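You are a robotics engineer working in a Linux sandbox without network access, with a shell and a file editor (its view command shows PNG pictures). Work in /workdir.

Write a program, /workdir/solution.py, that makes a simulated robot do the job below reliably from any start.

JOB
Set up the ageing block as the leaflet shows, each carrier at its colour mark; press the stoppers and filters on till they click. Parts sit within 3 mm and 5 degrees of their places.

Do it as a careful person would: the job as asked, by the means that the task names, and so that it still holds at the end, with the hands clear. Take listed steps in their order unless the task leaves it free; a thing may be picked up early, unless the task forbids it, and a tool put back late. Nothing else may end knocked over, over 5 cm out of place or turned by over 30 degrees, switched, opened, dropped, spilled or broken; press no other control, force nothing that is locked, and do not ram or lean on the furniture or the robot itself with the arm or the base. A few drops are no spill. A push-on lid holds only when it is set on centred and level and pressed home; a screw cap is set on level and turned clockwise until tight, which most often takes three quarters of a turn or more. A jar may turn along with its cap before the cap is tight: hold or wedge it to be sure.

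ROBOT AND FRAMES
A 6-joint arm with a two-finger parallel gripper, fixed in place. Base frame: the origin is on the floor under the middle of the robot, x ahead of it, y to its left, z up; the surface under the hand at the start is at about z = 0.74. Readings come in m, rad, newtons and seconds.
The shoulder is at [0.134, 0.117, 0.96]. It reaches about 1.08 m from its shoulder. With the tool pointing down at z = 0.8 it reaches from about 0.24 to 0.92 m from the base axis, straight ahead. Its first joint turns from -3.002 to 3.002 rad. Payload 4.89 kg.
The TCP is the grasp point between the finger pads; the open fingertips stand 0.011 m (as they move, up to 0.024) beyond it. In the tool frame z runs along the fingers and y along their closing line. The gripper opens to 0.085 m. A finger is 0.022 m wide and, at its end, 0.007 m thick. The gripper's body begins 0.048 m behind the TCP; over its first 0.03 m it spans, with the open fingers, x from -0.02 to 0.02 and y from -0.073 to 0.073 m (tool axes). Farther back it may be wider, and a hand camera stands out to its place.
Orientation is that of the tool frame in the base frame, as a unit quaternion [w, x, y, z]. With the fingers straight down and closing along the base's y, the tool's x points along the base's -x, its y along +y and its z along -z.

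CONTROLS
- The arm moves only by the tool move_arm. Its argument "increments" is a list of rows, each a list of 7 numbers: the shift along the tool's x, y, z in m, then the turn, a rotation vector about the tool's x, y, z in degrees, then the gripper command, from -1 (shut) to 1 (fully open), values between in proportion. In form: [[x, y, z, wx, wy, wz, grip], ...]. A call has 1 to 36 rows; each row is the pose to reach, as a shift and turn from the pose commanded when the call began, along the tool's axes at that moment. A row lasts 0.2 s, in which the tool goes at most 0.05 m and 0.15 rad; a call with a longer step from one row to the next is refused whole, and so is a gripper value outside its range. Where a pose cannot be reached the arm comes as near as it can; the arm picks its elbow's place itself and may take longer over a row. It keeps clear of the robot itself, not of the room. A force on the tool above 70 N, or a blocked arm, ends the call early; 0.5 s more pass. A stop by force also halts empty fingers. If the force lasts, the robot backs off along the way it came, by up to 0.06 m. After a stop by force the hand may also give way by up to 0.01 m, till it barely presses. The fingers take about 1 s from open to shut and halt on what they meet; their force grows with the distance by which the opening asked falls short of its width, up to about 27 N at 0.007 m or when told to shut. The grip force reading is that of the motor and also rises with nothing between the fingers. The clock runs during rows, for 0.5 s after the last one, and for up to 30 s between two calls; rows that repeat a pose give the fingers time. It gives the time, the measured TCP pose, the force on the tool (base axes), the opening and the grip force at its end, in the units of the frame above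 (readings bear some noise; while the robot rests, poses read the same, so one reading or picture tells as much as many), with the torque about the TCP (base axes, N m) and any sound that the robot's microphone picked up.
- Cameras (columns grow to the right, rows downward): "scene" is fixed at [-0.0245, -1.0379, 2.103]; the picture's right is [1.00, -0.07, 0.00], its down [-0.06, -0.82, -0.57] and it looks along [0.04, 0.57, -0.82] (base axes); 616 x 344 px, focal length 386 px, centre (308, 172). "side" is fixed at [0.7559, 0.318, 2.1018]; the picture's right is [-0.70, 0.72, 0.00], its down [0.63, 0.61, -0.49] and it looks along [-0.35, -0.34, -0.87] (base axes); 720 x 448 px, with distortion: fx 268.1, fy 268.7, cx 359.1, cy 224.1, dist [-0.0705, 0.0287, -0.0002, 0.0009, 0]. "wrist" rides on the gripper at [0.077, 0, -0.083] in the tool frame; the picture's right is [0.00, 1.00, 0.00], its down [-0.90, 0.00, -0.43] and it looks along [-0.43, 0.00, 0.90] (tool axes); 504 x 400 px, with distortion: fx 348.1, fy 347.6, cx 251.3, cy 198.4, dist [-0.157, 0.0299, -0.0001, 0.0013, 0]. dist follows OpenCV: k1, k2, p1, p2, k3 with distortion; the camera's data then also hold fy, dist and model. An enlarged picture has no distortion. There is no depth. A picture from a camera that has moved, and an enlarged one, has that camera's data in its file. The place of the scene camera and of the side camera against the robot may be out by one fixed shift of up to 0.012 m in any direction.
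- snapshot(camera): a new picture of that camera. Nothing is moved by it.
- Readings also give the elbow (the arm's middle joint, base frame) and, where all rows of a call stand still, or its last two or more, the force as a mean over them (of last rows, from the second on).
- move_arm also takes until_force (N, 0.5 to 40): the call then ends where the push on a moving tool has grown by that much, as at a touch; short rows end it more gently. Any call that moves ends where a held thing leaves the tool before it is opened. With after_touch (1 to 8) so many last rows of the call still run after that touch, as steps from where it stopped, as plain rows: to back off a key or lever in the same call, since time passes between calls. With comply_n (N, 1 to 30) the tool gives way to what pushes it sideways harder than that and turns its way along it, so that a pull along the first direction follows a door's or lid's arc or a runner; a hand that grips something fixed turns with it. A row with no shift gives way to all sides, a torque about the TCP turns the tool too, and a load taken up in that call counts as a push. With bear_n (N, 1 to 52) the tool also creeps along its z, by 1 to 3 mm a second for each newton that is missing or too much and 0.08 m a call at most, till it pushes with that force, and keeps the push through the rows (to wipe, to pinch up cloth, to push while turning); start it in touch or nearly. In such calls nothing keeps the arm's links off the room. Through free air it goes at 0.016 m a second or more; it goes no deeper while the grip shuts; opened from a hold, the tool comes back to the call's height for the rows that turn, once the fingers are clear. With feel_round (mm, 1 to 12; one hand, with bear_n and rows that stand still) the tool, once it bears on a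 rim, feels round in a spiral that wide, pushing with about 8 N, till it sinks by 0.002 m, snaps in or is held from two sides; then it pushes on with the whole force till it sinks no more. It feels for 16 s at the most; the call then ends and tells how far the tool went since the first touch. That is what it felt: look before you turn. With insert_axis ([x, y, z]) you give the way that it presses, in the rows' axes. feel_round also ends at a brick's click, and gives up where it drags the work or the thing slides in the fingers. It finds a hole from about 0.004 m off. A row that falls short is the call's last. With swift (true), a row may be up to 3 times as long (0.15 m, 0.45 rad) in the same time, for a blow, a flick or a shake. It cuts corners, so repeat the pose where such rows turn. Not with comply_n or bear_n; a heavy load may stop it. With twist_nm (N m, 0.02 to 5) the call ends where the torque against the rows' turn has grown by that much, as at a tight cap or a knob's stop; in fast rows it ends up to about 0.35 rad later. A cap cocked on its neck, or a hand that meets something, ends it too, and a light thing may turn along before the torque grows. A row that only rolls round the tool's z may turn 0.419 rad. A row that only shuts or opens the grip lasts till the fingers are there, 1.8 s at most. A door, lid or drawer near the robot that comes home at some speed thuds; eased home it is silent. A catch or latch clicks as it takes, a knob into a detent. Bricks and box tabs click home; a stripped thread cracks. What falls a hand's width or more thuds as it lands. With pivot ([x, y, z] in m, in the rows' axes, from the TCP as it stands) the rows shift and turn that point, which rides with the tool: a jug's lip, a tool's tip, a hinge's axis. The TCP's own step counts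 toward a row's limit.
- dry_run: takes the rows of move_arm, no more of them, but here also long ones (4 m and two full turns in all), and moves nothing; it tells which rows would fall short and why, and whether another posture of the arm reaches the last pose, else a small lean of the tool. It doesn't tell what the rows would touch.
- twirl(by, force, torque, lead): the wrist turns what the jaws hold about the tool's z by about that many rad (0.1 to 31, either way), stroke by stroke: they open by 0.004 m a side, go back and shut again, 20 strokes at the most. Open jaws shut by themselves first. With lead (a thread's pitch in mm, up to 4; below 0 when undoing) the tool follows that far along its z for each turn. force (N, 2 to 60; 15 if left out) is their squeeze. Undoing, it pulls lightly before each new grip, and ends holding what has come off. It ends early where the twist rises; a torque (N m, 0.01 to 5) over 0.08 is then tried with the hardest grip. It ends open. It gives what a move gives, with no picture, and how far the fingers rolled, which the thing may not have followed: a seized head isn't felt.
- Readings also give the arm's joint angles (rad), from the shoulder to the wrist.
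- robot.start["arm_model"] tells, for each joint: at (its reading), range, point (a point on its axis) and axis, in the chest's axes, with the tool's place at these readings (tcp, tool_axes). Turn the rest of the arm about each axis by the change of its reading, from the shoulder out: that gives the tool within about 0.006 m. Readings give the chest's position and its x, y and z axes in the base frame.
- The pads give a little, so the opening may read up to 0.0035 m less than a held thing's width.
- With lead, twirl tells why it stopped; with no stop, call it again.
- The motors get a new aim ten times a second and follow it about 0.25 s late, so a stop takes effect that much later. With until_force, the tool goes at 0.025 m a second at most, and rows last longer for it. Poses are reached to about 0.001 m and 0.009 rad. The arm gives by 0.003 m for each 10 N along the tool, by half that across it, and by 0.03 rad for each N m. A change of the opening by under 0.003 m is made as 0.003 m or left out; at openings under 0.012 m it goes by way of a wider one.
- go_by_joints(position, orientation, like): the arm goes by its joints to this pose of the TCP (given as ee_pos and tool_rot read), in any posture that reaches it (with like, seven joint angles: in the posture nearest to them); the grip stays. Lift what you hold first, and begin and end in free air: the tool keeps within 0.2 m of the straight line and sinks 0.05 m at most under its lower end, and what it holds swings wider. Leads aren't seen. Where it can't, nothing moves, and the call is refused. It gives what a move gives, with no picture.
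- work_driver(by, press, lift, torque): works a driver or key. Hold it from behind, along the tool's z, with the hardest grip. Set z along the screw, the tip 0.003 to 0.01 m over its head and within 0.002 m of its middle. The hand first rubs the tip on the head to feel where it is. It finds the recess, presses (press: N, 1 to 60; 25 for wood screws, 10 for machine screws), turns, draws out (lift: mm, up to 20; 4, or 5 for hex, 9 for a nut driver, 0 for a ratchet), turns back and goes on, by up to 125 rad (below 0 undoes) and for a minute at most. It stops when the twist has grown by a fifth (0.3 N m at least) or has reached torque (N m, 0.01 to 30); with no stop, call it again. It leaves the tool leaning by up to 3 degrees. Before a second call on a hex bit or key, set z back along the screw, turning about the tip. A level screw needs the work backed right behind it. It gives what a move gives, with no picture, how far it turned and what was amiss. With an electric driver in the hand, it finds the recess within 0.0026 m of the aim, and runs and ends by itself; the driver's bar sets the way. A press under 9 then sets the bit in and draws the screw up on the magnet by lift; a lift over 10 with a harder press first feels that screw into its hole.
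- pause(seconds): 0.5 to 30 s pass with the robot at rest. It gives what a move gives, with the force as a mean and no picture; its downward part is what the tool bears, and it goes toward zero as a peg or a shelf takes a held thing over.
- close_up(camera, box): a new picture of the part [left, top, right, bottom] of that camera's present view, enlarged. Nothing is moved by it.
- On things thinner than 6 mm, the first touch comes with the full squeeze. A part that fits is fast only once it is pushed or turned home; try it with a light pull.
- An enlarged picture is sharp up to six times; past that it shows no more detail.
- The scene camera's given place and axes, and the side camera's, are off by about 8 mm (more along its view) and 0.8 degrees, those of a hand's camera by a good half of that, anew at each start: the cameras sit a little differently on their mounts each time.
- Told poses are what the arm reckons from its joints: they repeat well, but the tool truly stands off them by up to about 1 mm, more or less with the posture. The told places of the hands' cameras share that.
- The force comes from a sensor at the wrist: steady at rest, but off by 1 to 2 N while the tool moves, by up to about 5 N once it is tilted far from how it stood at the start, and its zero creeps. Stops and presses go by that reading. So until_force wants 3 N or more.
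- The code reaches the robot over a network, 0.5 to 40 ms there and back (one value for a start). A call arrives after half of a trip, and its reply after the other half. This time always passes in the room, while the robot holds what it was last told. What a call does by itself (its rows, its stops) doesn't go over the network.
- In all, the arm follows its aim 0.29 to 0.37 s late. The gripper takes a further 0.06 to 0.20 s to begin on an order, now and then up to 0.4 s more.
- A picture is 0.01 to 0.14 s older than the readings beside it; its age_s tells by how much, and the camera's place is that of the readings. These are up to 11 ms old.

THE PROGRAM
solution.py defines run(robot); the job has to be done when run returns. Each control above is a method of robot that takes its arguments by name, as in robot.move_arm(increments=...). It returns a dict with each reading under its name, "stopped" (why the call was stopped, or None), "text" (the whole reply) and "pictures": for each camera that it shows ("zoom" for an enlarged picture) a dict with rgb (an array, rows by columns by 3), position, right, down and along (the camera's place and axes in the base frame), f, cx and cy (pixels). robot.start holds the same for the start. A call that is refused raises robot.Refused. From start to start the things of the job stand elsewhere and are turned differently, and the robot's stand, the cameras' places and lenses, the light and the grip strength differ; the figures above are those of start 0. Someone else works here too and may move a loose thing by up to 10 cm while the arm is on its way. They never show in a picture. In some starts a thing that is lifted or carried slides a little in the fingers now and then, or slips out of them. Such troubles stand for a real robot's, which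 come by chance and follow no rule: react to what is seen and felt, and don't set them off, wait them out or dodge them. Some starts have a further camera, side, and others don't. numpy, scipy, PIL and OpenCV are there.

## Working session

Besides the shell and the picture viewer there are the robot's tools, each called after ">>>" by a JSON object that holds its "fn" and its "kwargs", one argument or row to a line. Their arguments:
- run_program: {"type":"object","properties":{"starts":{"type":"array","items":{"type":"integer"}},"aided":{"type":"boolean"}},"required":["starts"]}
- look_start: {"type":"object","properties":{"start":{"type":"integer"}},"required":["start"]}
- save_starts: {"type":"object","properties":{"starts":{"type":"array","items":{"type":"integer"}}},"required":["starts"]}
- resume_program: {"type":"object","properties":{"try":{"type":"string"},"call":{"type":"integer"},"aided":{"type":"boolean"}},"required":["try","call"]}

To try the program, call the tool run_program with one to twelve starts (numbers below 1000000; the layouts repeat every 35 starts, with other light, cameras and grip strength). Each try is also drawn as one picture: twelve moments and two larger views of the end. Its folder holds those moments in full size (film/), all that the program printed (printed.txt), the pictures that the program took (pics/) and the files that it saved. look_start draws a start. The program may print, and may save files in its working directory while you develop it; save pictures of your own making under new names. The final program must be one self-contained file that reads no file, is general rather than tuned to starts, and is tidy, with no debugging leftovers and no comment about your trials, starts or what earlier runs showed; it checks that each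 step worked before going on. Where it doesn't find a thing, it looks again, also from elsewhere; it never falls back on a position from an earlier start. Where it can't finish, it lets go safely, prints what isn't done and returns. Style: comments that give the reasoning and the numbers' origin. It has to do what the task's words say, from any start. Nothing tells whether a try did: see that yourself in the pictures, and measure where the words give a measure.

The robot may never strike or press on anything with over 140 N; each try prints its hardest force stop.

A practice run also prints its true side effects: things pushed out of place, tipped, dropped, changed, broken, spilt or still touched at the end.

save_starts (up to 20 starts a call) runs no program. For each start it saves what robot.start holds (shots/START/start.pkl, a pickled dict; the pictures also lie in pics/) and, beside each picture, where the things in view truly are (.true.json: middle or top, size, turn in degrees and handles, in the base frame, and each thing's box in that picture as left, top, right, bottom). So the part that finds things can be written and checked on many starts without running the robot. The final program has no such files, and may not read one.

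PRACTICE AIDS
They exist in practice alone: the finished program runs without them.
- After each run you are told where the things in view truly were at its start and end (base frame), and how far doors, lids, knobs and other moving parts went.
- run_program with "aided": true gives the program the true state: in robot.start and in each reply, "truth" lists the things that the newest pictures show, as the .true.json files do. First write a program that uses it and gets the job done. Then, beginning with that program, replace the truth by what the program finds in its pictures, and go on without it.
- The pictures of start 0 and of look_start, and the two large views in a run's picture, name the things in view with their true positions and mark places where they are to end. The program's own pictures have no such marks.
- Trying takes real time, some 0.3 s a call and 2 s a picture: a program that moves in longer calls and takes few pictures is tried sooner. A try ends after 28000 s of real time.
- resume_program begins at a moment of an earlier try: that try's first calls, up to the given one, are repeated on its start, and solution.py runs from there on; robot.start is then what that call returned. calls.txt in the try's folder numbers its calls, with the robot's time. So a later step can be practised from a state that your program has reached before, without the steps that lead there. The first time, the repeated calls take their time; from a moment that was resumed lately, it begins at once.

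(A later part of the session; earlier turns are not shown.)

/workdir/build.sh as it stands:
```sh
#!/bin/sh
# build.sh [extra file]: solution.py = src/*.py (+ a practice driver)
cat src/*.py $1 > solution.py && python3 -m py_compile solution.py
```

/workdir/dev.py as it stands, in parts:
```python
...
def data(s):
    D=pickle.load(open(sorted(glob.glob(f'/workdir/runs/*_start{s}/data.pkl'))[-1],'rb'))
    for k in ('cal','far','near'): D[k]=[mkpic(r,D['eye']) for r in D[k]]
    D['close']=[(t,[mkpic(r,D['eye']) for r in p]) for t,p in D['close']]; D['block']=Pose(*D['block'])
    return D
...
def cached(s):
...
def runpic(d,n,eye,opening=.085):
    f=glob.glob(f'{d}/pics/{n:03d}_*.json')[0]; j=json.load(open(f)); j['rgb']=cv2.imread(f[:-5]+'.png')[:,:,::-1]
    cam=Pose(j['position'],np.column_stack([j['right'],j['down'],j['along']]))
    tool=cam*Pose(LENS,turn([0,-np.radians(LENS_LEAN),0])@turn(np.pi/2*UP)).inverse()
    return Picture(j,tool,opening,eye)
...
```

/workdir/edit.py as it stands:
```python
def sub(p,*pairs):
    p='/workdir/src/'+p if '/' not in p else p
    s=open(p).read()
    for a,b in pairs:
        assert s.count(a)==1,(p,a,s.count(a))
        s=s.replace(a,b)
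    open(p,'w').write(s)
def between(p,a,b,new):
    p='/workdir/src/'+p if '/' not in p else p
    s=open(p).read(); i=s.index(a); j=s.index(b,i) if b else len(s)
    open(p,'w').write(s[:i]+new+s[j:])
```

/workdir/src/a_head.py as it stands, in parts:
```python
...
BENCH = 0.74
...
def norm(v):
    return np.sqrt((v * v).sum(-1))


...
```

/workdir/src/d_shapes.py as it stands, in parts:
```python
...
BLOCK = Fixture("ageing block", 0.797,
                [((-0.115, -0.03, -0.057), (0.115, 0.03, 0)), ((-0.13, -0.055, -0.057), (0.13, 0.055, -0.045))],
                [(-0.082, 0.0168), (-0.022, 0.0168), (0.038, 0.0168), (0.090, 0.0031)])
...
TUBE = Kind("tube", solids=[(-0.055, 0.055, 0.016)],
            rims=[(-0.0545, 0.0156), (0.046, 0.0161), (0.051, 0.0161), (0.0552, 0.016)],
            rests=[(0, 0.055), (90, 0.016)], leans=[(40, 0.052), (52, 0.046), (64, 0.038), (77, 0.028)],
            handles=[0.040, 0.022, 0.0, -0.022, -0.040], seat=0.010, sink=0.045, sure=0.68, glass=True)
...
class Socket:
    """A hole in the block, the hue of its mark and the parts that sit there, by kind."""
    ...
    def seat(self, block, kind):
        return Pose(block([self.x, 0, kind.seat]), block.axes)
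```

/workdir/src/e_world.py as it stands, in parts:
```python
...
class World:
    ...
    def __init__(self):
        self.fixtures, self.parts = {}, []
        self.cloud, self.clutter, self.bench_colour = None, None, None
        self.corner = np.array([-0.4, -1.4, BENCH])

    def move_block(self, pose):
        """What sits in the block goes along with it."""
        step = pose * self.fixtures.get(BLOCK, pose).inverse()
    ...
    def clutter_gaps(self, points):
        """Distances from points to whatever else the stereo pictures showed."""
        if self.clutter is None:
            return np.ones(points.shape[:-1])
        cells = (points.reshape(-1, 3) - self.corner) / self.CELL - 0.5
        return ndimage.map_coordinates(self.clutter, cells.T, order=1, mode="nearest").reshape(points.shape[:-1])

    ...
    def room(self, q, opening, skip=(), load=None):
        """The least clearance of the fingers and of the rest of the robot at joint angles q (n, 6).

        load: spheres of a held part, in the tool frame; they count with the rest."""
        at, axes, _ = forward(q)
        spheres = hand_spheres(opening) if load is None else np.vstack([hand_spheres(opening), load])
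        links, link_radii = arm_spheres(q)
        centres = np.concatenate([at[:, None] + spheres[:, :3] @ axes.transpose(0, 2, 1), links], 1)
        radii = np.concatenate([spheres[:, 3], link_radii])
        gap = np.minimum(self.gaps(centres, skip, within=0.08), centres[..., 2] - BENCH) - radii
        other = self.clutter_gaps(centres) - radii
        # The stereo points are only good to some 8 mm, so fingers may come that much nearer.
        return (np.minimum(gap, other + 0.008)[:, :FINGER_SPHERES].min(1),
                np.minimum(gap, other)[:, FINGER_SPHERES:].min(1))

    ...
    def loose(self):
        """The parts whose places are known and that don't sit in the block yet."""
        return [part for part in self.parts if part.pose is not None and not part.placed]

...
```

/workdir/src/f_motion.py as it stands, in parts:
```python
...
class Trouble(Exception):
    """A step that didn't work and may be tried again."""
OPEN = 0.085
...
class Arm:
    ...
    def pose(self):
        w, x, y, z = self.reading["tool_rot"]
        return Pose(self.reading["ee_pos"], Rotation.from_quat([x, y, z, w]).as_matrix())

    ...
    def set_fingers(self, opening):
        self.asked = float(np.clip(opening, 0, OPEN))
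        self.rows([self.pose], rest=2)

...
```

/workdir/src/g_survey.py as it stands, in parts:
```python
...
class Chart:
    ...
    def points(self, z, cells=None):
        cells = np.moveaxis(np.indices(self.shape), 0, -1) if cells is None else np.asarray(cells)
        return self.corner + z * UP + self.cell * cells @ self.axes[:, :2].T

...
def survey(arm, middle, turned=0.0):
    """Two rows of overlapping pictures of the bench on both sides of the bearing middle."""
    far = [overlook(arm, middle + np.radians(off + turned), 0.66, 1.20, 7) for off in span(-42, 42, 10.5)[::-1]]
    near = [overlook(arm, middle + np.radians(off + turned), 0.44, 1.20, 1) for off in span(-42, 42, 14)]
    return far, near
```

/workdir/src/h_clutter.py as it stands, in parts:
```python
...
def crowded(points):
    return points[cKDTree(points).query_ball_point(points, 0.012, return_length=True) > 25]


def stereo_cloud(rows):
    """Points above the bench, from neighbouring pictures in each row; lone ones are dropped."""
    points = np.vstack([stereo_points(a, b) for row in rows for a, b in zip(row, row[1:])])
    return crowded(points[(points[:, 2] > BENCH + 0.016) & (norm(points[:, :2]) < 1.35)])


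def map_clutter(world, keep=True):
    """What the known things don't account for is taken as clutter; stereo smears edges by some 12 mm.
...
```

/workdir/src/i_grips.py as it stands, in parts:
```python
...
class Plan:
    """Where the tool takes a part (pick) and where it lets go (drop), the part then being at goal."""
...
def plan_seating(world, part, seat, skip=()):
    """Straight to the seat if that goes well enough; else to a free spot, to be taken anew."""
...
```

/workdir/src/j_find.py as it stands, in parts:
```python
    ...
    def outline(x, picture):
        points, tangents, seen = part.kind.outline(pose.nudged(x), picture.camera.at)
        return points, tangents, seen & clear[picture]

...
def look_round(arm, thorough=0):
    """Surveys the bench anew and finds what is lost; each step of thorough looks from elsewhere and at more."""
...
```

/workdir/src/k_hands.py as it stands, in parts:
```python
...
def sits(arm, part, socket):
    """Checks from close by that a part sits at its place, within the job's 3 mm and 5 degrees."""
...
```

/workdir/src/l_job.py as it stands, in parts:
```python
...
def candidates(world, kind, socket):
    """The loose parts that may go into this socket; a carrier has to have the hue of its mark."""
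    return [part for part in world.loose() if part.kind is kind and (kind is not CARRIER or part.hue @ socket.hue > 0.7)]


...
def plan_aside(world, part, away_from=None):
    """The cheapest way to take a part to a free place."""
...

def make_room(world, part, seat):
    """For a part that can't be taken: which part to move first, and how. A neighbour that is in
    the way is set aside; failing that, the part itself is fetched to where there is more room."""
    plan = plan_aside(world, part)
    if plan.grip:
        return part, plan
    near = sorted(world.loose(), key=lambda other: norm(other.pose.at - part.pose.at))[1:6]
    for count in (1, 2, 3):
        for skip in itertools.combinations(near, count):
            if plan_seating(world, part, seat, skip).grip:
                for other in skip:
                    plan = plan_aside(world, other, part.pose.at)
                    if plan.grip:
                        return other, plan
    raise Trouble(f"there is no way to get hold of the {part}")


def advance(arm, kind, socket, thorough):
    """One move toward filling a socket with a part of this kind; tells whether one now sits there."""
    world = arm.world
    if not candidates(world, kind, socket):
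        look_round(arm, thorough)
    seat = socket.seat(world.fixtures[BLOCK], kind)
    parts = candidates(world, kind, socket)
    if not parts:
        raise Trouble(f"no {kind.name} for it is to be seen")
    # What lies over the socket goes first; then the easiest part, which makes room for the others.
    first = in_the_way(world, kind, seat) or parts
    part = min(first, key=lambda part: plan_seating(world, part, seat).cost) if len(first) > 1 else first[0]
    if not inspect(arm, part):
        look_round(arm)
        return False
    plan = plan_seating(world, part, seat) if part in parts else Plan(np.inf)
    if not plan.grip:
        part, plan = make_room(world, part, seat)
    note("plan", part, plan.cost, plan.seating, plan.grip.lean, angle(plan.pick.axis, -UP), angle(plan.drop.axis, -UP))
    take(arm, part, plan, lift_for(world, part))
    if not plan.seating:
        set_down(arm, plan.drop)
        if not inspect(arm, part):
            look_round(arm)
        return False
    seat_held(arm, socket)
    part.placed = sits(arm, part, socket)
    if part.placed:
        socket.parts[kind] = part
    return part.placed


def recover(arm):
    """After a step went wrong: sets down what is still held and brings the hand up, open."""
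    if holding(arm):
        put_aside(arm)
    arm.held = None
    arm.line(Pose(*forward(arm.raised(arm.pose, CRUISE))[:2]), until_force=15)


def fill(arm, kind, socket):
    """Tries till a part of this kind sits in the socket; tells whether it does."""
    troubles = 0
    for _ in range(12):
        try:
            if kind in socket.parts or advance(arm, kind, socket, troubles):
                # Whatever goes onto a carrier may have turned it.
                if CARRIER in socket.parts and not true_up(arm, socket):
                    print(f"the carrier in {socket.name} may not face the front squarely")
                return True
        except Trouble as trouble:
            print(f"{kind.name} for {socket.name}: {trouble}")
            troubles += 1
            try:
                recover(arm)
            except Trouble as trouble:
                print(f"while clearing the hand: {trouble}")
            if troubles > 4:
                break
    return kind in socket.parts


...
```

View /workdir/pics/m.png

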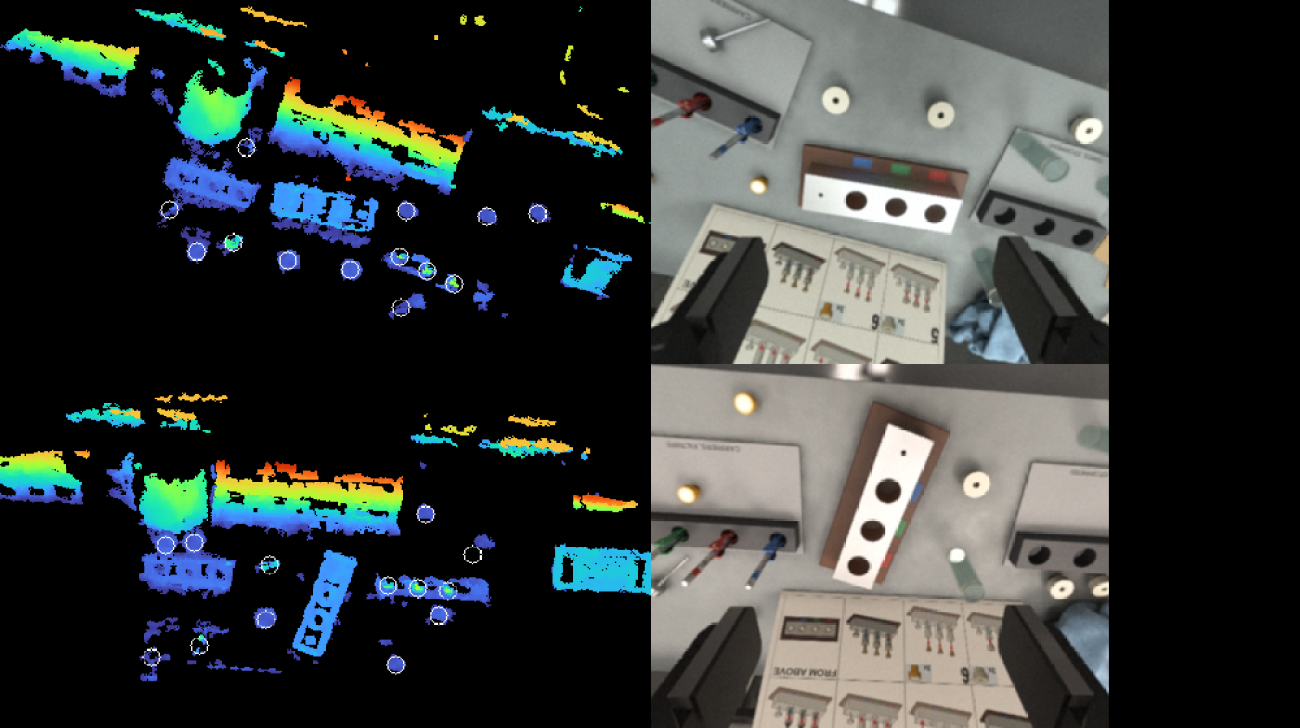

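```bash
cd /workdir && cat > e.py <<'EOF'
from edit import *
sub('h_clutter.py',('''    return crowded(points[(points[:, 2] > BENCH + 0.016) & (norm(points[:, :2]) < 1.35)])
''','''    points = crowded(points[(points[:, 2] > BENCH + 0.016) & (norm(points[:, :2]) < 1.35)])
    # A repeated pattern gives specks in mid air; what truly stands higher than the parts is large.
    high = points[:, 2] > 0.92
    high[high] = cKDTree(points).query_ball_point(points[high], 0.035, return_length=True) < 120
    return points[~high]
'''))
sub('e_world.py',('''        self.corner = np.array([-0.4, -1.4, BENCH])
''','''        self.corner = np.array([-0.4, -1.4, BENCH])
        # How far the hand may be planned into the clutter's outline.
        self.brush = 0.0
'''),('''        other = self.clutter_gaps(centres) - radii
''','''        other = self.clutter_gaps(centres) - radii + self.brush
'''))
between('l_job.py','def make_room','def advance','''def neighbours_in_the_way(world, part, seat):
    """The fewest loose parts near this one without which it could be seated."""
    near = [other for other in world.loose() if other is not part and norm(other.pose.at - part.pose.at) < 0.25]
    if not (near and plan_seating(world, part, seat, near).grip):
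        return []
    for other in sorted(near, key=lambda other: -norm(other.pose.at - part.pose.at)):
        rest = [one for one in near if one is not other]
        if rest and plan_seating(world, part, seat, rest).grip:
            near = rest
    return near


def plan_step(world, part, seat):
    """Which part to move and how, to get this part toward its seat (with seat None: out of the way).

    One that can't be seated from where it is goes to a roomier place, or its neighbours do. The
    clutter's outline is generous, so at last the hand may brush it; it comes in by feel."""
    for world.brush in (0.0, 0.008, 0.016):
        plan = plan_seating(world, part, seat) if seat else Plan(np.inf)
        moved, plan = part, plan if plan.grip else plan_aside(world, part)
        for other in neighbours_in_the_way(world, part, seat) if seat and not plan.grip else ():
            if not plan.grip:
                moved, plan = other, plan_aside(world, other, part.pose.at)
        if plan.grip:
            break
    world.brush = 0.0
    if not plan.grip:
        raise Trouble(f"there is no way to get hold of the {part}")
    return moved, plan


''')
sub('l_job.py',('''    plan = plan_seating(world, part, seat) if part in parts else Plan(np.inf)
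    if not plan.grip:
        part, plan = make_room(world, part, seat)
''','''    part, plan = plan_step(world, part, seat if part in parts else None)
'''),('''    if not candidates(world, kind, socket):
        look_round(arm, thorough)
''','''    # When a step goes wrong again and again, the picture of the bench may be what is wrong.
    if troubles > 1 or not candidates(world, kind, socket):
        look_round(arm, troubles)
'''),('def advance(arm, kind, socket, thorough):','def advance(arm, kind, socket, troubles):'))
sub('j_find.py',('''    world = arm.world
    rows = survey(''','''    world = arm.world
    # Shut fingers would hide the middle of each picture.
    arm.set_fingers(OPEN)
    rows = survey('''))
EOF
python3 e.py; cat > t.py <<'EOF'
from dev import *
for s in (23,):
    D=data(s); w,c=cached(s); c2=stereo_cloud([D['far'],D['near']]); print(len(c2),c2[:,2].max(),c2[(c2[:,2]>.92)&(norm(c2[:,:2]-[.7,-.4])<.03)].shape)
for s in (14,30,7):
    D=data(s); w,c=cached(s); w.cloud=stereo_cloud([D['far'],D['near']]); map_clutter(w)
    tube=max([p for p in w.parts if p.kind is TUBE and p.pose.at[2]<.77],key=lambda p:p.pose.at[0])
    B=w.fixtures[BLOCK]; seat=Socket('',.038).seat(B,TUBE)
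    for k,p in enumerate([p for p in w.parts if p.kind is TUBE and p is not tube]): p.pose=Socket('',(-.082,-.022)[k]).seat(B,TUBE); p.placed=True
    for _ in range(4):
        t0=time.time(); m,plan=plan_step(w,tube,seat); print(s,m,m.pose.at,plan.cost,plan.seating,plan.grip.lean,round(time.time()-t0,1))
        if plan.seating: break
        m.pose=plan.drop*plan.grip.hold
EOF
python3 t.py
```

```text
124181 1.0073698364642585 (0, 3)
14 tube [0.8813 0.0769 0.755 ] 9.01619257908501 False -105.0 10.3
14 tube [ 0.6671 -0.2022  0.756 ] 3.288706327917983 True -37.5 0.1
30 tube [0.9561 0.0771 0.7554] 8.163819472474186 False -112.5 0.9
30 tube [0.7588 0.1195 0.764 ] 3.20356399622999 True -37.5 0.2
7 tube [0.8921 0.0042 0.7553] 8.660461934823532 False -112.5 1.9
7 tube [0.6301 0.1306 0.764 ] 3.3736914930226365 True -37.5 0.2
```

```bash
cd /workdir && sed -n '/^7[4-9][0-9] /p;/^8[0-3][0-9] /p;/^12[0-4][0-9] /p;/^13[0-9][0-9] .*\(inspect\|plan\|set\)/p;/^14[0-6][0-9] /p' runs/022_start14/log.txt | cut -c1-130
```

```text
743 !! None stopped in row 3: the held thing left the tool; the commanded pose is now the measured one [ 0.652 -0.128  0.771] 0.03
747 grip stopper 0.0328 0.036 0 4.9 [ 0.3 -0.3 -0.2] 
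747 taken stopper 0.8915 [-0.618 -0.668 -0.016] [-0.118  0.001 -0.01 ] [n025]
749 TROUBLE the stopper didn't come up (stopped in row 3: the held thing left the tool; the commanded pose is now the measured one
763 inspect tube 0.9512 [0.881 0.078 0.754] 88.5 0.0008951 
763 plan stopper 0.009586 False 0 0.1135 0 
798 hover stopper [0.934] 0.000307 True [n026]
809 grip stopper 0.0323 0.036 0 3.6 [ 0.3 -0.1  0.1] 
809 taken stopper 0.8457 [-0.201 -0.448 -0.011] [-0.065  0.008 -0.102] [n027]
818 set down stopper [-0.146  0.086  0.721] stopped in row 6: the force on the tool changed by as much as was asked; the commanded
828 inspect stopper 1.061 [ 0.652 -0.173  0.754] 0.1578 0.0004666 
834 inspect tube 0.9406 [0.881 0.078 0.754] 88 0.0006583 
834 plan stopper 0.008645 False 0 0.1578 0 
1207 grip stopper 0.0323 0.036 0 4 [0.3 0.9 0. ] 
1207 taken stopper 0.8387 [-0.298 -0.467 -0.012] [-0.056  0.007 -0.023] [n039]
1217 set down stopper [0.354 0.086 0.621] stopped in row 6: the force on the tool changed by as much as was asked; the commanded p
1226 inspect stopper 1.071 [ 0.653 -0.173  0.754] 0.1476 0.0005031 
1232 inspect carrier 1.037 [ 0.744 -0.426  0.823] 0.002052 0.000525 
1232 plan carrier 0.02604 True 0 0.002052 5.791e-06 
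1238 hover carrier [0.902] 0.0003103 True [n040]
1242 grip carrier 0.008 0.008 0 27 [ 0.   0.5 -0.2] 
1242 taken carrier 0.715 [-0.171 -0.225 -0.002] [0.063 0.011 0.252] [n041]
1249 held carrier 0.8608 [ 0.058 -0.163  0.166] [0.05  0.108 0.062] first 0.8608 other 0.8655 [n042]
1249 target 0.9863 [ 0.076 -0.169 -0.044] [ 0.659 -0.883] [n043]
1344 inspect stopper 1.053 [ 0.653 -0.173  0.754] 0.1315 0.0004485 
1344 plan stopper 0.1323 True 0 0.1315 5.791e-06 
1406 inspect stopper 0.9978 [0.835 0.111 0.754] 0.2471 0.000406 
1406 plan filter 0.007814 False 0 0.2151 0 
1442 hover filter [0.941] 0.0003368 True [n058]
1446 grip filter 0.024 0.024 0 27 [-0.2  0.7 -0.3] 
1446 taken filter 0.8269 [-0.402 -0.606 -0.005] [-0.173  0.019 -0.555] [n059]
1455 set down filter [ 0.058 -0.119 32.538] stopped in row 7: the force on the tool changed by as much as was asked; the commanded
1464 inspect filter 0.2563 [ 0.663 -0.119  0.748] 77.18 0.04677 
```

```bash
cd /workdir && cat > e.py <<'EOF'
from edit import *
sub('l_job.py',('''    for world.brush in (0.0, 0.008, 0.016):
''','''    for brush in (0.0, 0.008, 0.016):
        world.brush = brush
'''),('''    # When a step goes wrong again and again, the picture of the bench may be what is wrong.
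    if troubles > 1 or not candidates(world, kind, socket):
        look_round(arm, troubles)
''',''),('def advance(arm, kind, socket, troubles):','def advance(arm, kind, socket):'),('advance(arm, kind, socket, troubles):','advance(arm, kind, socket):'),
('''            troubles += 1
            try:
                recover(arm)
            except Trouble as trouble:
                print(f"while clearing the hand: {trouble}")
            if troubles > 4:
                break
''','''            try:
                recover(arm)
                if troubles == 4:
                    break
                # A lost part may lie anywhere; and at a second mishap the map itself may be at fault.
                if troubles or any(part.pose is None for part in arm.world.parts):
                    look_round(arm, troubles)
            except Trouble as trouble:
                print(f"while starting afresh: {trouble}")
            troubles += 1
'''),('if troubles == 4:','if troubles >= 4:'),
('''    part.placed = sits(arm, part, socket)
''','''    # What has clicked is fast: pulling at it would draw out what it sits on.
    part.placed = sits(arm, part, socket) or (kind.clicks and arm.clicked)
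'''))
EOF
python3 e.py; ./build.sh drv/log.py
sed -n '/^def advance/,/^def set_up/p' src/l_job.py
```

```text
def advance(arm, kind, socket):
    """One move toward filling a socket with a part of this kind; tells whether one now sits there."""
    world = arm.world
    seat = socket.seat(world.fixtures[BLOCK], kind)
    parts = candidates(world, kind, socket)
    if not parts:
        raise Trouble(f"no {kind.name} for it is to be seen")
    # What lies over the socket goes first; then the easiest part, which makes room for the others.
    first = in_the_way(world, kind, seat) or parts
    part = min(first, key=lambda part: plan_seating(world, part, seat).cost) if len(first) > 1 else first[0]
    if not inspect(arm, part):
        look_round(arm)
        return False
    part, plan = plan_step(world, part, seat if part in parts else None)
    note("plan", part, plan.cost, plan.seating, plan.grip.lean, angle(plan.pick.axis, -UP), angle(plan.drop.axis, -UP))
    take(arm, part, plan, lift_for(world, part))
    if not plan.seating:
        set_down(arm, plan.drop)
        if not inspect(arm, part):
            look_round(arm)
        return False
    seat_held(arm, socket)
    # What has clicked is fast: pulling at it would draw out what it sits on.
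    part.placed = sits(arm, part, socket) or (kind.clicks and arm.clicked)
    if part.placed:
        socket.parts[kind] = part
    return part.placed


def recover(arm):
    """After a step went wrong: sets down what is still held and brings the hand up, open."""
    if holding(arm):
        put_aside(arm)
    arm.held = None
    arm.line(Pose(*forward(arm.raised(arm.pose, CRUISE))[:2]), until_force=15)


def fill(arm, kind, socket):
    """Tries till a part of this kind sits in the socket; tells whether it does."""
    troubles = 0
    for _ in range(12):
        try:
            if kind in socket.parts or advance(arm, kind, socket):
                # Whatever goes onto a carrier may have turned it.
                if CARRIER in socket.parts and not true_up(arm, socket):
                    print(f"the carrier in {socket.name} may not face the front squarely")
                return True
        except Trouble as trouble:
            print(f"{kind.name} for {socket.name}: {trouble}")
            try:
                recover(arm)
                if troubles >= 4:
                    break
                # A lost part may lie anywhere; and at a second mishap the map itself may be at fault.
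                if troubles or any(part.pose is None for part in arm.world.parts):
                    look_round(arm, troubles)
            except Trouble as trouble:
                print(f"while starting afresh: {trouble}")
            troubles += 1
    return kind in socket.parts


def set_up(arm, steps):
```

>>> {"fn": "run_program", "kwargs": {
  "starts": [14,18,21,25,30,31]
}}

```text
start 14: the program ran to its end; ended at 1434 s after 721 calls; force stops 0; side effects: none; picture: runs/023_start14/film.png
truly, at the start (base frame, m): ageing block middle [0.815, -0.148, 0.768], turned -87.0 degrees; ageing tube middle [0.88, 0.078, 0.755], turned 89.0 degrees; specimen carrier middle [0.743, -0.426, 0.823], turned -98.0 degrees; ageing tube middle [0.641, -0.168, 0.795], turned -116.0 degrees; specimen carrier middle [0.734, -0.496, 0.823], turned -98.0 degrees; ageing tube middle [0.603, 0.13, 0.795], turned 114.0 degrees; specimen carrier middle [0.753, -0.357, 0.823], turned -98.0 degrees; dial thermometer middle [0.851, -0.422, 0.749], turned -159.0 degrees; bored stopper middle [0.834, 0.112, 0.754], turned 85.0 degrees; air filter middle [0.849, -0.334, 0.752], turned -29.0 degrees; bored stopper middle [0.602, 0.021, 0.754], turned 101.0 degrees; air filter middle [0.601, -0.532, 0.76], turned 84.0 degrees; bored stopper middle [0.629, -0.104, 0.754], turned -127.0 degrees; air filter middle [0.939, -0.452, 0.752], turned -83.0 degrees; carrier board middle [0.695, -0.45, 0.759], turned -98.0 degrees
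truly, at the end (base frame, m): ageing block middle [0.815, -0.148, 0.768], turned -87.0 degrees; ageing tube middle [0.816, -0.185, 0.807], turned 99.0 degrees; specimen carrier middle [0.81, -0.067, 0.831], turned -87.0 degrees; ageing tube middle [0.814, -0.126, 0.807], turned -103.0 degrees; specimen carrier middle [0.814, -0.127, 0.831], turned -86.0 degrees; ageing tube middle [0.811, -0.066, 0.807], turned 102.0 degrees; specimen carrier middle [0.817, -0.186, 0.831], turned -60.0 degrees; dial thermometer middle [0.82, -0.238, 0.795], turned 35.0 degrees; bored stopper middle [0.887, -0.167, 0.756], turned 138.0 degrees; air filter middle [0.81, -0.067, 0.906], turned -10.0 degrees; bored stopper middle [0.814, -0.126, 0.862], turned 94.0 degrees; air filter middle [0.814, -0.127, 0.906], turned 125.0 degrees; bored stopper middle [0.811, -0.066, 0.862], turned -124.0 degrees; air filter middle [0.939, -0.452, 0.752], turned -83.0 degrees; ageing leaflet middle [1.011, -0.186, 0.873], turned -91.0 degrees; tube board middle [0.72, 0.112, 0.759], turned -90.0 degrees
truly, parts that move: brown kit box lid turns from 90 (shut) to 0 (open) degrees: 0 at the start, 0 to 0 on the way, 0 at the end; brown kit box right lid wing turns from 90 (shut) to 0 (open) degrees: 0 at the start, 0 to 0 on the way, 0 at the end; brown kit box lid flap turns from 90 (shut) to 0 (open) degrees: 0 at the start, 0 to 0 on the way, 0 at the end; brown kit box right back ear turns from 90 (shut) to 0 (open) degrees: 0 at the start, 0 to 0 on the way, 0 at the end; brown kit box right side turns from 90 (shut) to 0 (open) degrees: 0 at the start, 0 to 0 on the way, 0 at the end
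stopper for bore 3: the stopper doesn't go home
stopper for bore 3: the fingers met something on the way to the stopper
stopper for bore 3: the fingers met something on the way to the stopper
stopper for bore 3: the fingers met something on the way to the stopper
stopper for bore 3: the fingers met something on the way to the stopper
Not done: stopper in bore 3, filter in bore 3

start 18: the program ran to its end; ended at 1000 s after 531 calls; force stops 0; side effects: none; picture: runs/023_start18/film.png
truly, at the start (base frame, m): ageing block middle [0.791, -0.205, 0.768], turned -93.0 degrees; ageing tube middle [0.663, 0.145, 0.795], turned 21.0 degrees; specimen carrier middle [0.807, -0.472, 0.823], turned -90.0 degrees; ageing tube middle [0.643, -0.058, 0.795], turned 6.0 degrees; specimen carrier middle [0.807, -0.542, 0.823], turned -90.0 degrees; ageing tube middle [0.733, 0.136, 0.803], turned 0.0 degrees; specimen carrier middle [0.807, -0.402, 0.823], turned -90.0 degrees; dial thermometer middle [0.638, -0.652, 0.749], turned 151.0 degrees; bored stopper middle [0.677, -0.22, 0.754], turned 157.0 degrees; air filter middle [0.809, -0.707, 0.752], turned 170.0 degrees; bored stopper middle [0.635, -0.005, 0.754], turned -83.0 degrees; air filter middle [0.633, -0.502, 0.752], turned -170.0 degrees; bored stopper middle [0.882, -0.029, 0.756], turned 78.0 degrees; air filter middle [0.876, -0.395, 0.752], turned 54.0 degrees
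truly, at the end (base frame, m): ageing block middle [0.791, -0.205, 0.768], turned -93.0 degrees; ageing tube middle [0.793, -0.183, 0.807], turned -12.0 degrees; specimen carrier middle [0.798, -0.122, 0.831], turned -93.0 degrees; ageing tube middle [0.789, -0.242, 0.807], turned -9.0 degrees; specimen carrier middle [0.794, -0.184, 0.831], turned -93.0 degrees; ageing tube middle [0.797, -0.123, 0.807], turned -24.0 degrees; specimen carrier middle [0.79, -0.243, 0.831], turned -92.0 degrees; dial thermometer middle [0.786, -0.294, 0.796], turned 105.0 degrees; bored stopper middle [0.793, -0.183, 0.862], turned 161.0 degrees; air filter middle [0.79, -0.243, 0.906], turned -171.0 degrees; bored stopper middle [0.797, -0.123, 0.862], turned -86.0 degrees; air filter middle [0.798, -0.123, 0.906], turned -136.0 degrees; bored stopper middle [0.789, -0.242, 0.862], turned -11.0 degrees; air filter middle [0.793, -0.184, 0.906], turned 58.0 degrees; ageing leaflet middle [1.027, -0.278, 0.873], turned -86.0 degrees; carrier board middle [0.762, -0.502, 0.759], turned -90.0 degrees
truly, parts that move: brown kit box right lid wing turns from 90 (shut) to 0 (open) degrees: 0 at the start, 0 to 0 on the way, 0 at the end; brown kit box lid turns from 90 (shut) to 0 (open) degrees: 0 at the start, 0 to 0 on the way, 0 at the end; brown kit box lid flap turns from 90 (shut) to 0 (open) degrees: 0 at the start, 0 to 0 on the way, 0 at the end
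stopper for bore 3: the stopper can't be seated as it is held
All is set up.

start 21: the program ran to its end; ended at 1087 s after 577 calls; force stops 0; side effects: none; picture: runs/023_start21/film.png
truly, at the start (base frame, m): ageing block middle [0.827, 0.003, 0.768], turned -94.0 degrees; ageing tube middle [0.769, 0.264, 0.803], turned 154.0 degrees; specimen carrier middle [0.815, -0.267, 0.823], turned -90.0 degrees; ageing tube middle [0.694, 0.029, 0.795], turned -138.0 degrees; specimen carrier middle [0.815, -0.337, 0.823], turned -90.0 degrees; ageing tube middle [0.643, 0.094, 0.795], turned -152.0 degrees; specimen carrier middle [0.815, -0.197, 0.823], turned -90.0 degrees; dial thermometer middle [0.645, -0.256, 0.749], turned 170.0 degrees; bored stopper middle [0.647, 0.179, 0.754], turned -70.0 degrees; air filter middle [0.759, -0.423, 0.76], turned -9.0 degrees; bored stopper middle [0.642, 0.26, 0.754], turned 168.0 degrees; air filter middle [0.894, -0.298, 0.752], turned 146.0 degrees; bored stopper middle [0.713, 0.095, 0.754], turned 159.0 degrees; air filter middle [0.867, -0.244, 0.752], turned 163.0 degrees
truly, at the end (base frame, m): ageing block middle [0.827, 0.003, 0.768], turned -94.0 degrees; ageing tube middle [0.829, 0.026, 0.807], turned 138.0 degrees; specimen carrier middle [0.834, 0.086, 0.831], turned -94.0 degrees; ageing tube middle [0.833, 0.086, 0.807], turned -134.0 degrees; specimen carrier middle [0.83, 0.027, 0.831], turned -93.0 degrees; ageing tube middle [0.826, -0.034, 0.807], turned -161.0 degrees; specimen carrier middle [0.825, -0.034, 0.831], turned -93.0 degrees; dial thermometer middle [0.821, -0.087, 0.796], turned 62.0 degrees; bored stopper middle [0.829, 0.026, 0.862], turned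 -77.0 degrees; air filter middle [0.834, 0.086, 0.906], turned 25.0 degrees; bored stopper middle [0.833, 0.086, 0.862], turned 153.0 degrees; air filter middle [0.825, -0.034, 0.906], turned -146.0 degrees; bored stopper middle [0.826, -0.034, 0.862], turned 147.0 degrees; air filter middle [0.83, 0.027, 0.906], turned -178.0 degrees; ageing leaflet middle [1.014, -0.082, 0.873], turned -93.0 degrees; carrier board middle [0.77, -0.297, 0.759], turned -90.0 degrees
truly, parts that move: brown kit box right lid wing turns from 90 (shut) to 0 (open) degrees: 0 at the start, 0 to 0 on the way, 0 at the end; brown kit box right back ear turns from 90 (shut) to 0 (open) degrees: 0 at the start, 0 to 0 on the way, 0 at the end; brown kit box lid flap turns from 90 (shut) to 0 (open) degrees: 0 at the start, 0 to 0 on the way, 0 at the end
All is set up.

start 25: the program ran to its end; ended at 1047 s after 589 calls; force stops 0; side effects: none; picture: runs/023_start25/film.png
truly, at the start (base frame, m): ageing block middle [0.823, -0.145, 0.768], turned -95.0 degrees; ageing tube middle [0.878, 0.063, 0.795], turned -18.0 degrees; specimen carrier middle [0.775, -0.405, 0.823], turned -93.0 degrees; ageing tube middle [0.695, 0.121, 0.803], turned 141.0 degrees; specimen carrier middle [0.771, -0.475, 0.823], turned -93.0 degrees; ageing tube middle [0.679, -0.053, 0.795], turned -91.0 degrees; specimen carrier middle [0.78, -0.335, 0.823], turned -93.0 degrees; dial thermometer middle [0.953, -0.535, 0.749], turned 156.0 degrees; bored stopper middle [0.875, 0.143, 0.756], turned 127.0 degrees; air filter middle [0.731, -0.411, 0.76], turned 61.0 degrees; bored stopper middle [0.642, 0.03, 0.754], turned -27.0 degrees; air filter middle [0.931, -0.436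, 0.752], turned -147.0 degrees; bored stopper middle [0.658, -0.159, 0.754], turned 70.0 degrees; air filter middle [0.894, -0.325, 0.752], turned -150.0 degrees; tube board middle [0.77, 0.112, 0.759], turned -90.0 degrees
truly, at the end (base frame, m): ageing block middle [0.823, -0.145, 0.768], turned -95.0 degrees; ageing tube middle [0.82, -0.184, 0.807], turned -40.0 degrees; specimen carrier middle [0.832, -0.064, 0.831], turned -94.0 degrees; ageing tube middle [0.831, -0.064, 0.807], turned 128.0 degrees; specimen carrier middle [0.826, -0.124, 0.831], turned -94.0 degrees; ageing tube middle [0.825, -0.124, 0.807], turned -96.0 degrees; specimen carrier middle [0.821, -0.183, 0.831], turned -95.0 degrees; dial thermometer middle [0.815, -0.235, 0.796], turned 111.0 degrees; bored stopper middle [0.82, -0.184, 0.862], turned 137.0 degrees; air filter middle [0.826, -0.124, 0.906], turned 79.0 degrees; bored stopper middle [0.825, -0.124, 0.862], turned -41.0 degrees; air filter middle [0.82, -0.183, 0.906], turned -137.0 degrees; bored stopper middle [0.831, -0.064, 0.862], turned 87.0 degrees; air filter middle [0.831, -0.064, 0.906], turned -140.0 degrees; ageing leaflet middle [1.028, -0.175, 0.873], turned -89.0 degrees; carrier board middle [0.729, -0.432, 0.759], turned -93.0 degrees
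truly, parts that move: brown kit box right lid wing turns from 90 (shut) to 0 (open) degrees: 0 at the start, 0 to 0 on the way, 0 at the end; brown kit box lid turns from 90 (shut) to 0 (open) degrees: 0 at the start, 0 to 0 on the way, 0 at the end; brown kit box lid flap turns from 90 (shut) to 0 (open) degrees: 0 at the start, 0 to 0 on the way, 0 at the end
All is set up.

start 30: the program ran to its end; ended at 1139 s after 643 calls; force stops 0; side effects: none; picture: runs/023_start30/film.png
truly, at the start (base frame, m): ageing block middle [0.841, -0.15, 0.768], turned -85.0 degrees; ageing tube middle [0.664, 0.146, 0.795], turned -131.0 degrees; specimen carrier middle [0.815, -0.417, 0.823], turned -90.0 degrees; ageing tube middle [0.955, 0.078, 0.756], turned -87.0 degrees; specimen carrier middle [0.815, -0.487, 0.823], turned -90.0 degrees; ageing tube middle [0.741, 0.063, 0.803], turned 28.0 degrees; specimen carrier middle [0.815, -0.347, 0.823], turned -90.0 degrees; dial thermometer middle [0.705, -0.435, 0.755], turned 77.0 degrees; bored stopper middle [0.647, -0.041, 0.754], turned -170.0 degrees; air filter middle [0.657, -0.557, 0.752], turned -44.0 degrees; bored stopper middle [0.721, -0.184, 0.754], turned -110.0 degrees; air filter middle [0.83, -0.639, 0.752], turned -21.0 degrees; bored stopper middle [0.724, -0.277, 0.754], turned 165.0 degrees; air filter middle [0.771, -0.376, 0.76], turned 73.0 degrees
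truly, at the end (base frame, m): ageing block middle [0.841, -0.15, 0.768], turned -85.0 degrees; ageing tube middle [0.835, -0.068, 0.807], turned -145.0 degrees; specimen carrier middle [0.834, -0.068, 0.831], turned -85.0 degrees; ageing tube middle [0.844, -0.188, 0.807], turned -72.0 degrees; specimen carrier middle [0.841, -0.129, 0.831], turned -85.0 degrees; ageing tube middle [0.84, -0.129, 0.807], turned 18.0 degrees; specimen carrier middle [0.844, -0.189, 0.831], turned -84.0 degrees; dial thermometer middle [0.848, -0.24, 0.796], turned 7.0 degrees; bored stopper middle [0.835, -0.068, 0.862], turned -174.0 degrees; air filter middle [0.834, -0.068, 0.906], turned -9.0 degrees; bored stopper middle [0.84, -0.129, 0.862], turned -87.0 degrees; air filter middle [0.844, -0.189, 0.906], turned 7.0 degrees; bored stopper middle [0.844, -0.188, 0.862], turned -177.0 degrees; air filter middle [0.841, -0.129, 0.906], turned 85.0 degrees; ageing leaflet middle [1.034, -0.2, 0.873], turned -92.0 degrees; carrier board middle [0.77, -0.447, 0.759], turned -90.0 degrees
truly, parts that move: brown kit box right lid wing turns from 90 (shut) to 0 (open) degrees: 0 at the start, 0 to 0 on the way, 0 at the end; brown kit box lid turns from 90 (shut) to 0 (open) degrees: 0 at the start, 0 to 0 on the way, 0 at the end; brown kit box lid flap turns from 90 (shut) to 0 (open) degrees: 0 at the start, 0 to 0 on the way, 0 at the end
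stopper for bore 2: the stopper didn't come up (None)
All is set up.

start 31: the program ran to its end; ended at 1073 s after 598 calls; force stops 0; side effects: none; picture: runs/023_start31/film.png
truly, at the start (base frame, m): ageing block middle [0.714, -0.114, 0.768], turned -164.0 degrees; ageing tube middle [0.672, 0.062, 0.803], turned -85.0 degrees; specimen carrier middle [0.745, -0.392, 0.823], turned -93.0 degrees; ageing tube middle [0.825, 0.107, 0.795], turned 147.0 degrees; specimen carrier middle [0.741, -0.461, 0.823], turned -93.0 degrees; ageing tube middle [0.765, 0.042, 0.803], turned -90.0 degrees; specimen carrier middle [0.749, -0.322, 0.823], turned -93.0 degrees; dial thermometer middle [0.945, -0.478, 0.749], turned 18.0 degrees; bored stopper middle [0.599, 0.076, 0.754], turned -32.0 degrees; air filter middle [0.846, -0.379, 0.752], turned -110.0 degrees; bored stopper middle [0.832, 0.028, 0.754], turned -52.0 degrees; air filter middle [0.75, -0.607, 0.752], turned 105.0 degrees; bored stopper middle [0.704, 0.136, 0.762], turned -106.0 degrees; air filter middle [0.63, -0.39, 0.76], turned 153.0 degrees
truly, at the end (base frame, m): ageing block middle [0.714, -0.114, 0.768], turned -164.0 degrees; ageing tube middle [0.736, -0.108, 0.807], turned -99.0 degrees; specimen carrier middle [0.795, -0.092, 0.831], turned 15.0 degrees; ageing tube middle [0.678, -0.125, 0.807], turned 125.0 degrees; specimen carrier middle [0.736, -0.108, 0.831], turned 18.0 degrees; ageing tube middle [0.794, -0.092, 0.807], turned -99.0 degrees; specimen carrier middle [0.678, -0.125, 0.831], turned -164.0 degrees; dial thermometer middle [0.627, -0.14, 0.796], turned -4.0 degrees; bored stopper middle [0.678, -0.125, 0.862], turned -44.0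 degrees; air filter middle [0.736, -0.108, 0.906], turned -95.0 degrees; bored stopper middle [0.736, -0.108, 0.862], turned -66.0 degrees; air filter middle [0.678, -0.125, 0.906], turned 128.0 degrees; bored stopper middle [0.794, -0.092, 0.862], turned -135.0 degrees; air filter middle [0.794, -0.092, 0.906], turned -177.0 degrees; carrier board middle [0.698, -0.419, 0.759], turned -93.0 degrees; ageing leaflet middle [0.989, -0.152, 0.873], turned -90.0 degrees
truly, parts that move: brown kit box lid turns from 90 (shut) to 0 (open) degrees: 0 at the start, 0 to 0 on the way, 0 at the end; brown kit box right lid wing turns from 90 (shut) to 0 (open) degrees: 0 at the start, 0 to 0 on the way, 0 at the end; brown kit box lid flap turns from 90 (shut) to 0 (open) degrees: 0 at the start, 0 to 0 on the way, 0 at the end
thermometer for the small hole: the thermometer didn't come up (stopped in row 1: the held thing left the tool; the commanded pose is now the measured one)
All is set up.
```

```bash
cd /workdir && python3 summ.py 23 | cut -c1-130; sed -n '/^9[0-9][0-9] /p;/^10[0-9][0-9] /p' runs/023_start14/log.txt | grep -A30 -B8 "rim" | cut -c1-260 | head -60
```

```text
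== runs/023_start14
  149 doubtful filter 0.9617 [ 0.601 -0.532 0.76 ] 
  215 doubtful tube 0.64 [0.88 0.077 0.756] 
  301 held thermometer 0.7963 [-0.045 0.34 -1.708] [0.723 2.009 0.807] first 0.7963 other 0.8183 [n003] 
  324 sits thermometer [0.903 0.898] [-0.439 -0.439 0.379] 3.623 [n005] 
  425 plan stopper 5.446 False 45 44.98 25 
  465 set down stopper [ 0.551 0.074 -2.233] None 
  481 plan tube 7.67 False -105 16.66 15 
  508 set down tube [ 0.78 0.606 -1.203] stopped in row 7: the force on the tool changed by as much as was asked; the commanded po
  592 held carrier 0.8694 [ 0.209 0.09 -0.17 ] [-0.033 0.26 -6.2 ] first 0.8694 other 0.8853 [n027] 
  744 !! None stopped in row 3: the held thing left the tool [ 0.629 -0.105 0.781] 0.0339 
  881 held stopper 0.785 [-0.279 -0.225 -1.523] [ 0.002 0.207 -0.003] first 0.785 other 0.785 [n057] 
  905 push 30 4.802 [-1.7 0. 1.2] 0.0333 False 
  909 push 38 -8.398 [ 1.2 -2. 20.4] 0.0328 False 
  914 TROUBLE the stopper doesn't go home 
  924 inspect stopper 0.00518 [ 0.819 -0.187 0.861] 3.831 0.006451 
  955 doubtful stopper 0.7863 [0.426 0.528 0.758] 
  979 inspect stopper 0.1751 [0.424 0.539 0.752] 89.99 0.03434 
  979 doubtful stopper 0.7667 [ 0.887 -0.167 0.757] 
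  1003 plan stopper 5.823 False 60 7.471 60 
  1038 blocked [ 0. -0. 0.032] stopped in row 2: the force on the tool changed by as much as was asked; the commanded pose now lie
  1039 TROUBLE the fingers met something on the way to the stopper 
  1096 inspect stopper 0.7406 [ 0.888 -0.168 0.756] 63.09 0.001269 
  1096 plan stopper 5.421 True -37.5 25.59 37.5 
  1133 blocked [-0. -0. 0.026] stopped in row 2: the force on the tool changed by as much as was asked; the commanded pose now lie
  1135 TROUBLE the fingers met something on the way to the stopper 
  1189 inspect stopper 0.7555 [ 0.888 -0.168 0.756] 63.13 0.0004483 
  1189 plan stopper 6.875 False 67.5 8.095 2.5 
  1226 blocked [ 0. -0. 0.02] stopped in row 2: the force on the tool changed by as much as was asked; the commanded pose now lies
  1228 TROUBLE the fingers met something on the way to the stopper 
  1284 plan stopper 5.346 False 60 7.266 60 
  1320 blocked [ 0. -0. 0.018] stopped in row 2: the force on the tool changed by as much as was asked; the commanded pose now lie
  1321 TROUBLE the fingers met something on the way to the stopper 
  twists 0.6 0.7 0.4 0.4 0.5 0.2 0.5 real 1040
== runs/023_start18
  143 doubtful filter 0.9373 [ 0.808 -0.706 0.754] 
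  187 inspect stopper 0.7769 [ 0.882 -0.028 0.756] 70.28 0.0009853 
  232 doubtful tube 0.7307 [0.663 0.147 0.795] 
  485 held carrier 0.863 [ 0.226 0.506 -0.136] [-0.186 0.197 -3.058] first 0.863 other 0.8703 [n023] 
  740 plan stopper 5.768 True -52.5 18.4 52.5 
  763 held stopper 0.7902 [ 2.133 -0.052 -3.421] [ 0.105 -3.864 0.076] first 0.6238 other 0.7902 [n053] 
  763 TROUBLE the stopper can't be seated as it is held 
  772 set down stopper [-0.428 0.326 0.502] stopped in row 4: the held thing left the tool 
  twists 0.4 0.2 1.1 0.6 0.2 1.2 0.9 0.6 1.2 real 710
== runs/023_start21
  145 doubtful filter 0.8931 [ 0.866 -0.243 0.751] 
  163 doubtful filter 0.8749 [ 0.758 -0.421 0.759] 
  175 doubtful stopper 0.7825 [0.642 0.261 0.755] 
  193 doubtful stopper 0.7816 [0.642 0.261 0.755] 
  193 doubtful stopper 0.7733 [0.647 0.18 0.754] 
  200 inspect stopper 0.7449 [0.647 0.18 0.753] 0.6819 0.001447 
  200 doubtful stopper 0.7719 [0.647 0.18 0.754] 
  200 doubtful stopper 0.7679 [0.646 0.18 0.754] 
  200 doubtful stopper 0.7568 [0.384 0.611 0.757] 
  210 inspect stopper 0.05395 [0.369 0.595 0.753] 7.451 0.03435 
  210 doubtful stopper 0.712 [0.712 0.097 0.755] 
  220 inspect stopper 0.7398 [0.712 0.096 0.753] 0.4778 0.002174 
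  240 doubtful tube 0.5878 [0.768 0.264 0.803] 
  276 doubtful thermometer 0.4049 [ 0.643 -0.253 0.749] 
  944 plan filter 5.844 False -150 30.02 30 
  970 set down filter [-0.004 0.098 -1.286] stopped in row 7: the force on the tool changed by as much as was asked; the commanded
  988 plan filter 11.21 False -120 59.73 30 
  1019 set down filter [-0.167 -0.159 -1.586] stopped in row 8: the force on the tool changed by as much as was asked; the command
  twists -0.1 0.5 0.2 0.1 2.7 0.4 0.3 0.0 0.4 0.3 real 755
== runs/023_start25
  172 inspect stopper 0.6708 [0.876 0.143 0.757] 70.06 0.001564 
  178 inspect stopper 0.5404 [0.876 0.143 0.757] 70.27 0.0001351 
  222 doubtful thermometer 0.4245 [ 0.954 -0.536 0.749] 
  276 set down carrier [ 0.331 -0.125 1.428] stopped in row 5: the force on the tool changed by as much as was asked; the commande
  293 plan thermometer 8.862 False None 31.71 17.44 
  318 set down thermometer [ 0.092 0.382 -0.565] stopped in row 6: the force on the tool changed by as much as was asked; the comm
  796 plan stopper 6.062 False -90 19.5 20 
  816 taken stopper 0.4026 [-0.283 0.259 0.08 ] [-0.044 -0.003 -0.031] [n056] 
  829 set down stopper [-0.146 -0.085 0.451] stopped in row 6: the force on the tool changed by as much as was asked; the commande
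  twists 0.4 0.1 0.3 0.4 -0.1 -0.0 1.0 1.2 0.1 real 696
== runs/023_start30
  198 doubtful tube 0.7439 [0.741 0.063 0.802] 
  233 doubtful tube 0.6194 [0.954 0.076 0.756] 
  242 doubtful thermometer 0.3654 [ 0.704 -0.436 0.756] 
  266 plan thermometer 6.215 False -82.5 5.585 7.572 
  293 set down thermometer [ 0.132 -0.553 0.655] stopped in row 6: the force on the tool changed by as much as was asked; the comm
  352 sits thermometer [0.915 0.939] [-0.844 0.62 0.772] 2.57 [n007] 
  456 plan tube 8.105 False -105 20.67 26.82 
  482 set down tube [0.798 0.061 1.459] stopped in row 5: the force on the tool changed by as much as was asked; the commanded pos
  521 held tube 0.4894 [-1.227 -0.041 -2.018] [-0.029 1.091 -0.044] first 0.4894 other 0.5236 [n022] 
  530 rim [ 0.005 1.001 -1.411] [-0.9 2.8 0.3] 
  530 held tube 0.4463 [-1.828 -0.135 1.939] [ 0.478 -4.167 0.572] first 0.4463 other 0.4463 [n024] 
  534 held tube 0.6463 [ 3.868 -0.272 -3.28 ] [-1.3 2.343 -2.042] first 0.4882 other 0.6463 [n025] 
  543 rim [-1.194 0.147 2.7 ] [-1. 2. 0.2] 
  548 !! None stopped in row 4: it sank and bears again, or is held from two sides [ 0.834 -0.188 0.862] 0.0307 
  548 felt [ -3.372 0.597 -40.768] : [0.0, 0.0001, 0.9597] 
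  551 push 10 4.132 [-0.7 1.8 0.9] 0.0307 False 
  794 !! None stopped in row 3: the held thing left the tool [ 0.72 -0.185 0.78 ] 0.0347 
  797 TROUBLE the stopper didn't come up (None) 
  868 !! None stopped in row 3: the held thing left the tool [ 0.72 -0.186 0.78 ] 0.0343 
  945 !! None stopped in row 3: the held thing left the tool [ 0.724 -0.277 0.78 ] 0.034 
  949 !! None stopped in row 3: the held thing left the tool [ 0.724 -0.277 0.78 ] 0.0337 
  twists 0.3 0.5 0.7 0.2 3.1 0.3 0.9 -0.3 -0.0 1.1 real 826
== runs/023_start31
  210 doubtful tube 0.5819 [0.767 0.041 0.803] 
  265 plan thermometer 8.484 False -97.5 22.43 16.5 
  278 TROUBLE the thermometer didn't come up (stopped in row 1: the held thing left the tool) 
  289 set down thermometer [-0.527 -0.07 -9.619] stopped in row 13: the force on the tool changed by as much as was asked; the com
  310 inspect thermometer 0.02709 [ 0.778 -0.246 0.742] 70.92 0.0529 
  372 plan thermometer 8.971 False None 53.01 9 
  406 set down thermometer [ 0.231 -0.128 0.882] stopped in row 6: the force on the tool changed by as much as was asked; the comm
  443 held thermometer 0.7979 [ 1.254 -0.129 1.146] [0.005 0.291 0.022] first 0.7979 other 0.7979 [n007] 
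  624 held carrier 0.8337 [ 1.012 -0.219 1.609] [0.091 0.504 0.102] first 0.8337 other 0.847 [n027] 
  678 held carrier 0.8019 [1.099 0.223 1.761] [-0.053 0.459 0.246] first 0.8019 other 0.8646 [n033] 
  728 held carrier 0.869 [-0.754 -0.213 -1.611] [ 0.113 -0.185 -0.187] first 0.869 other 0.8853 [n039] 
  twists 2.0 2.0 -0.3 -1.4 2.0 -0.8 -1.2 2.1 -0.8 real 754
```

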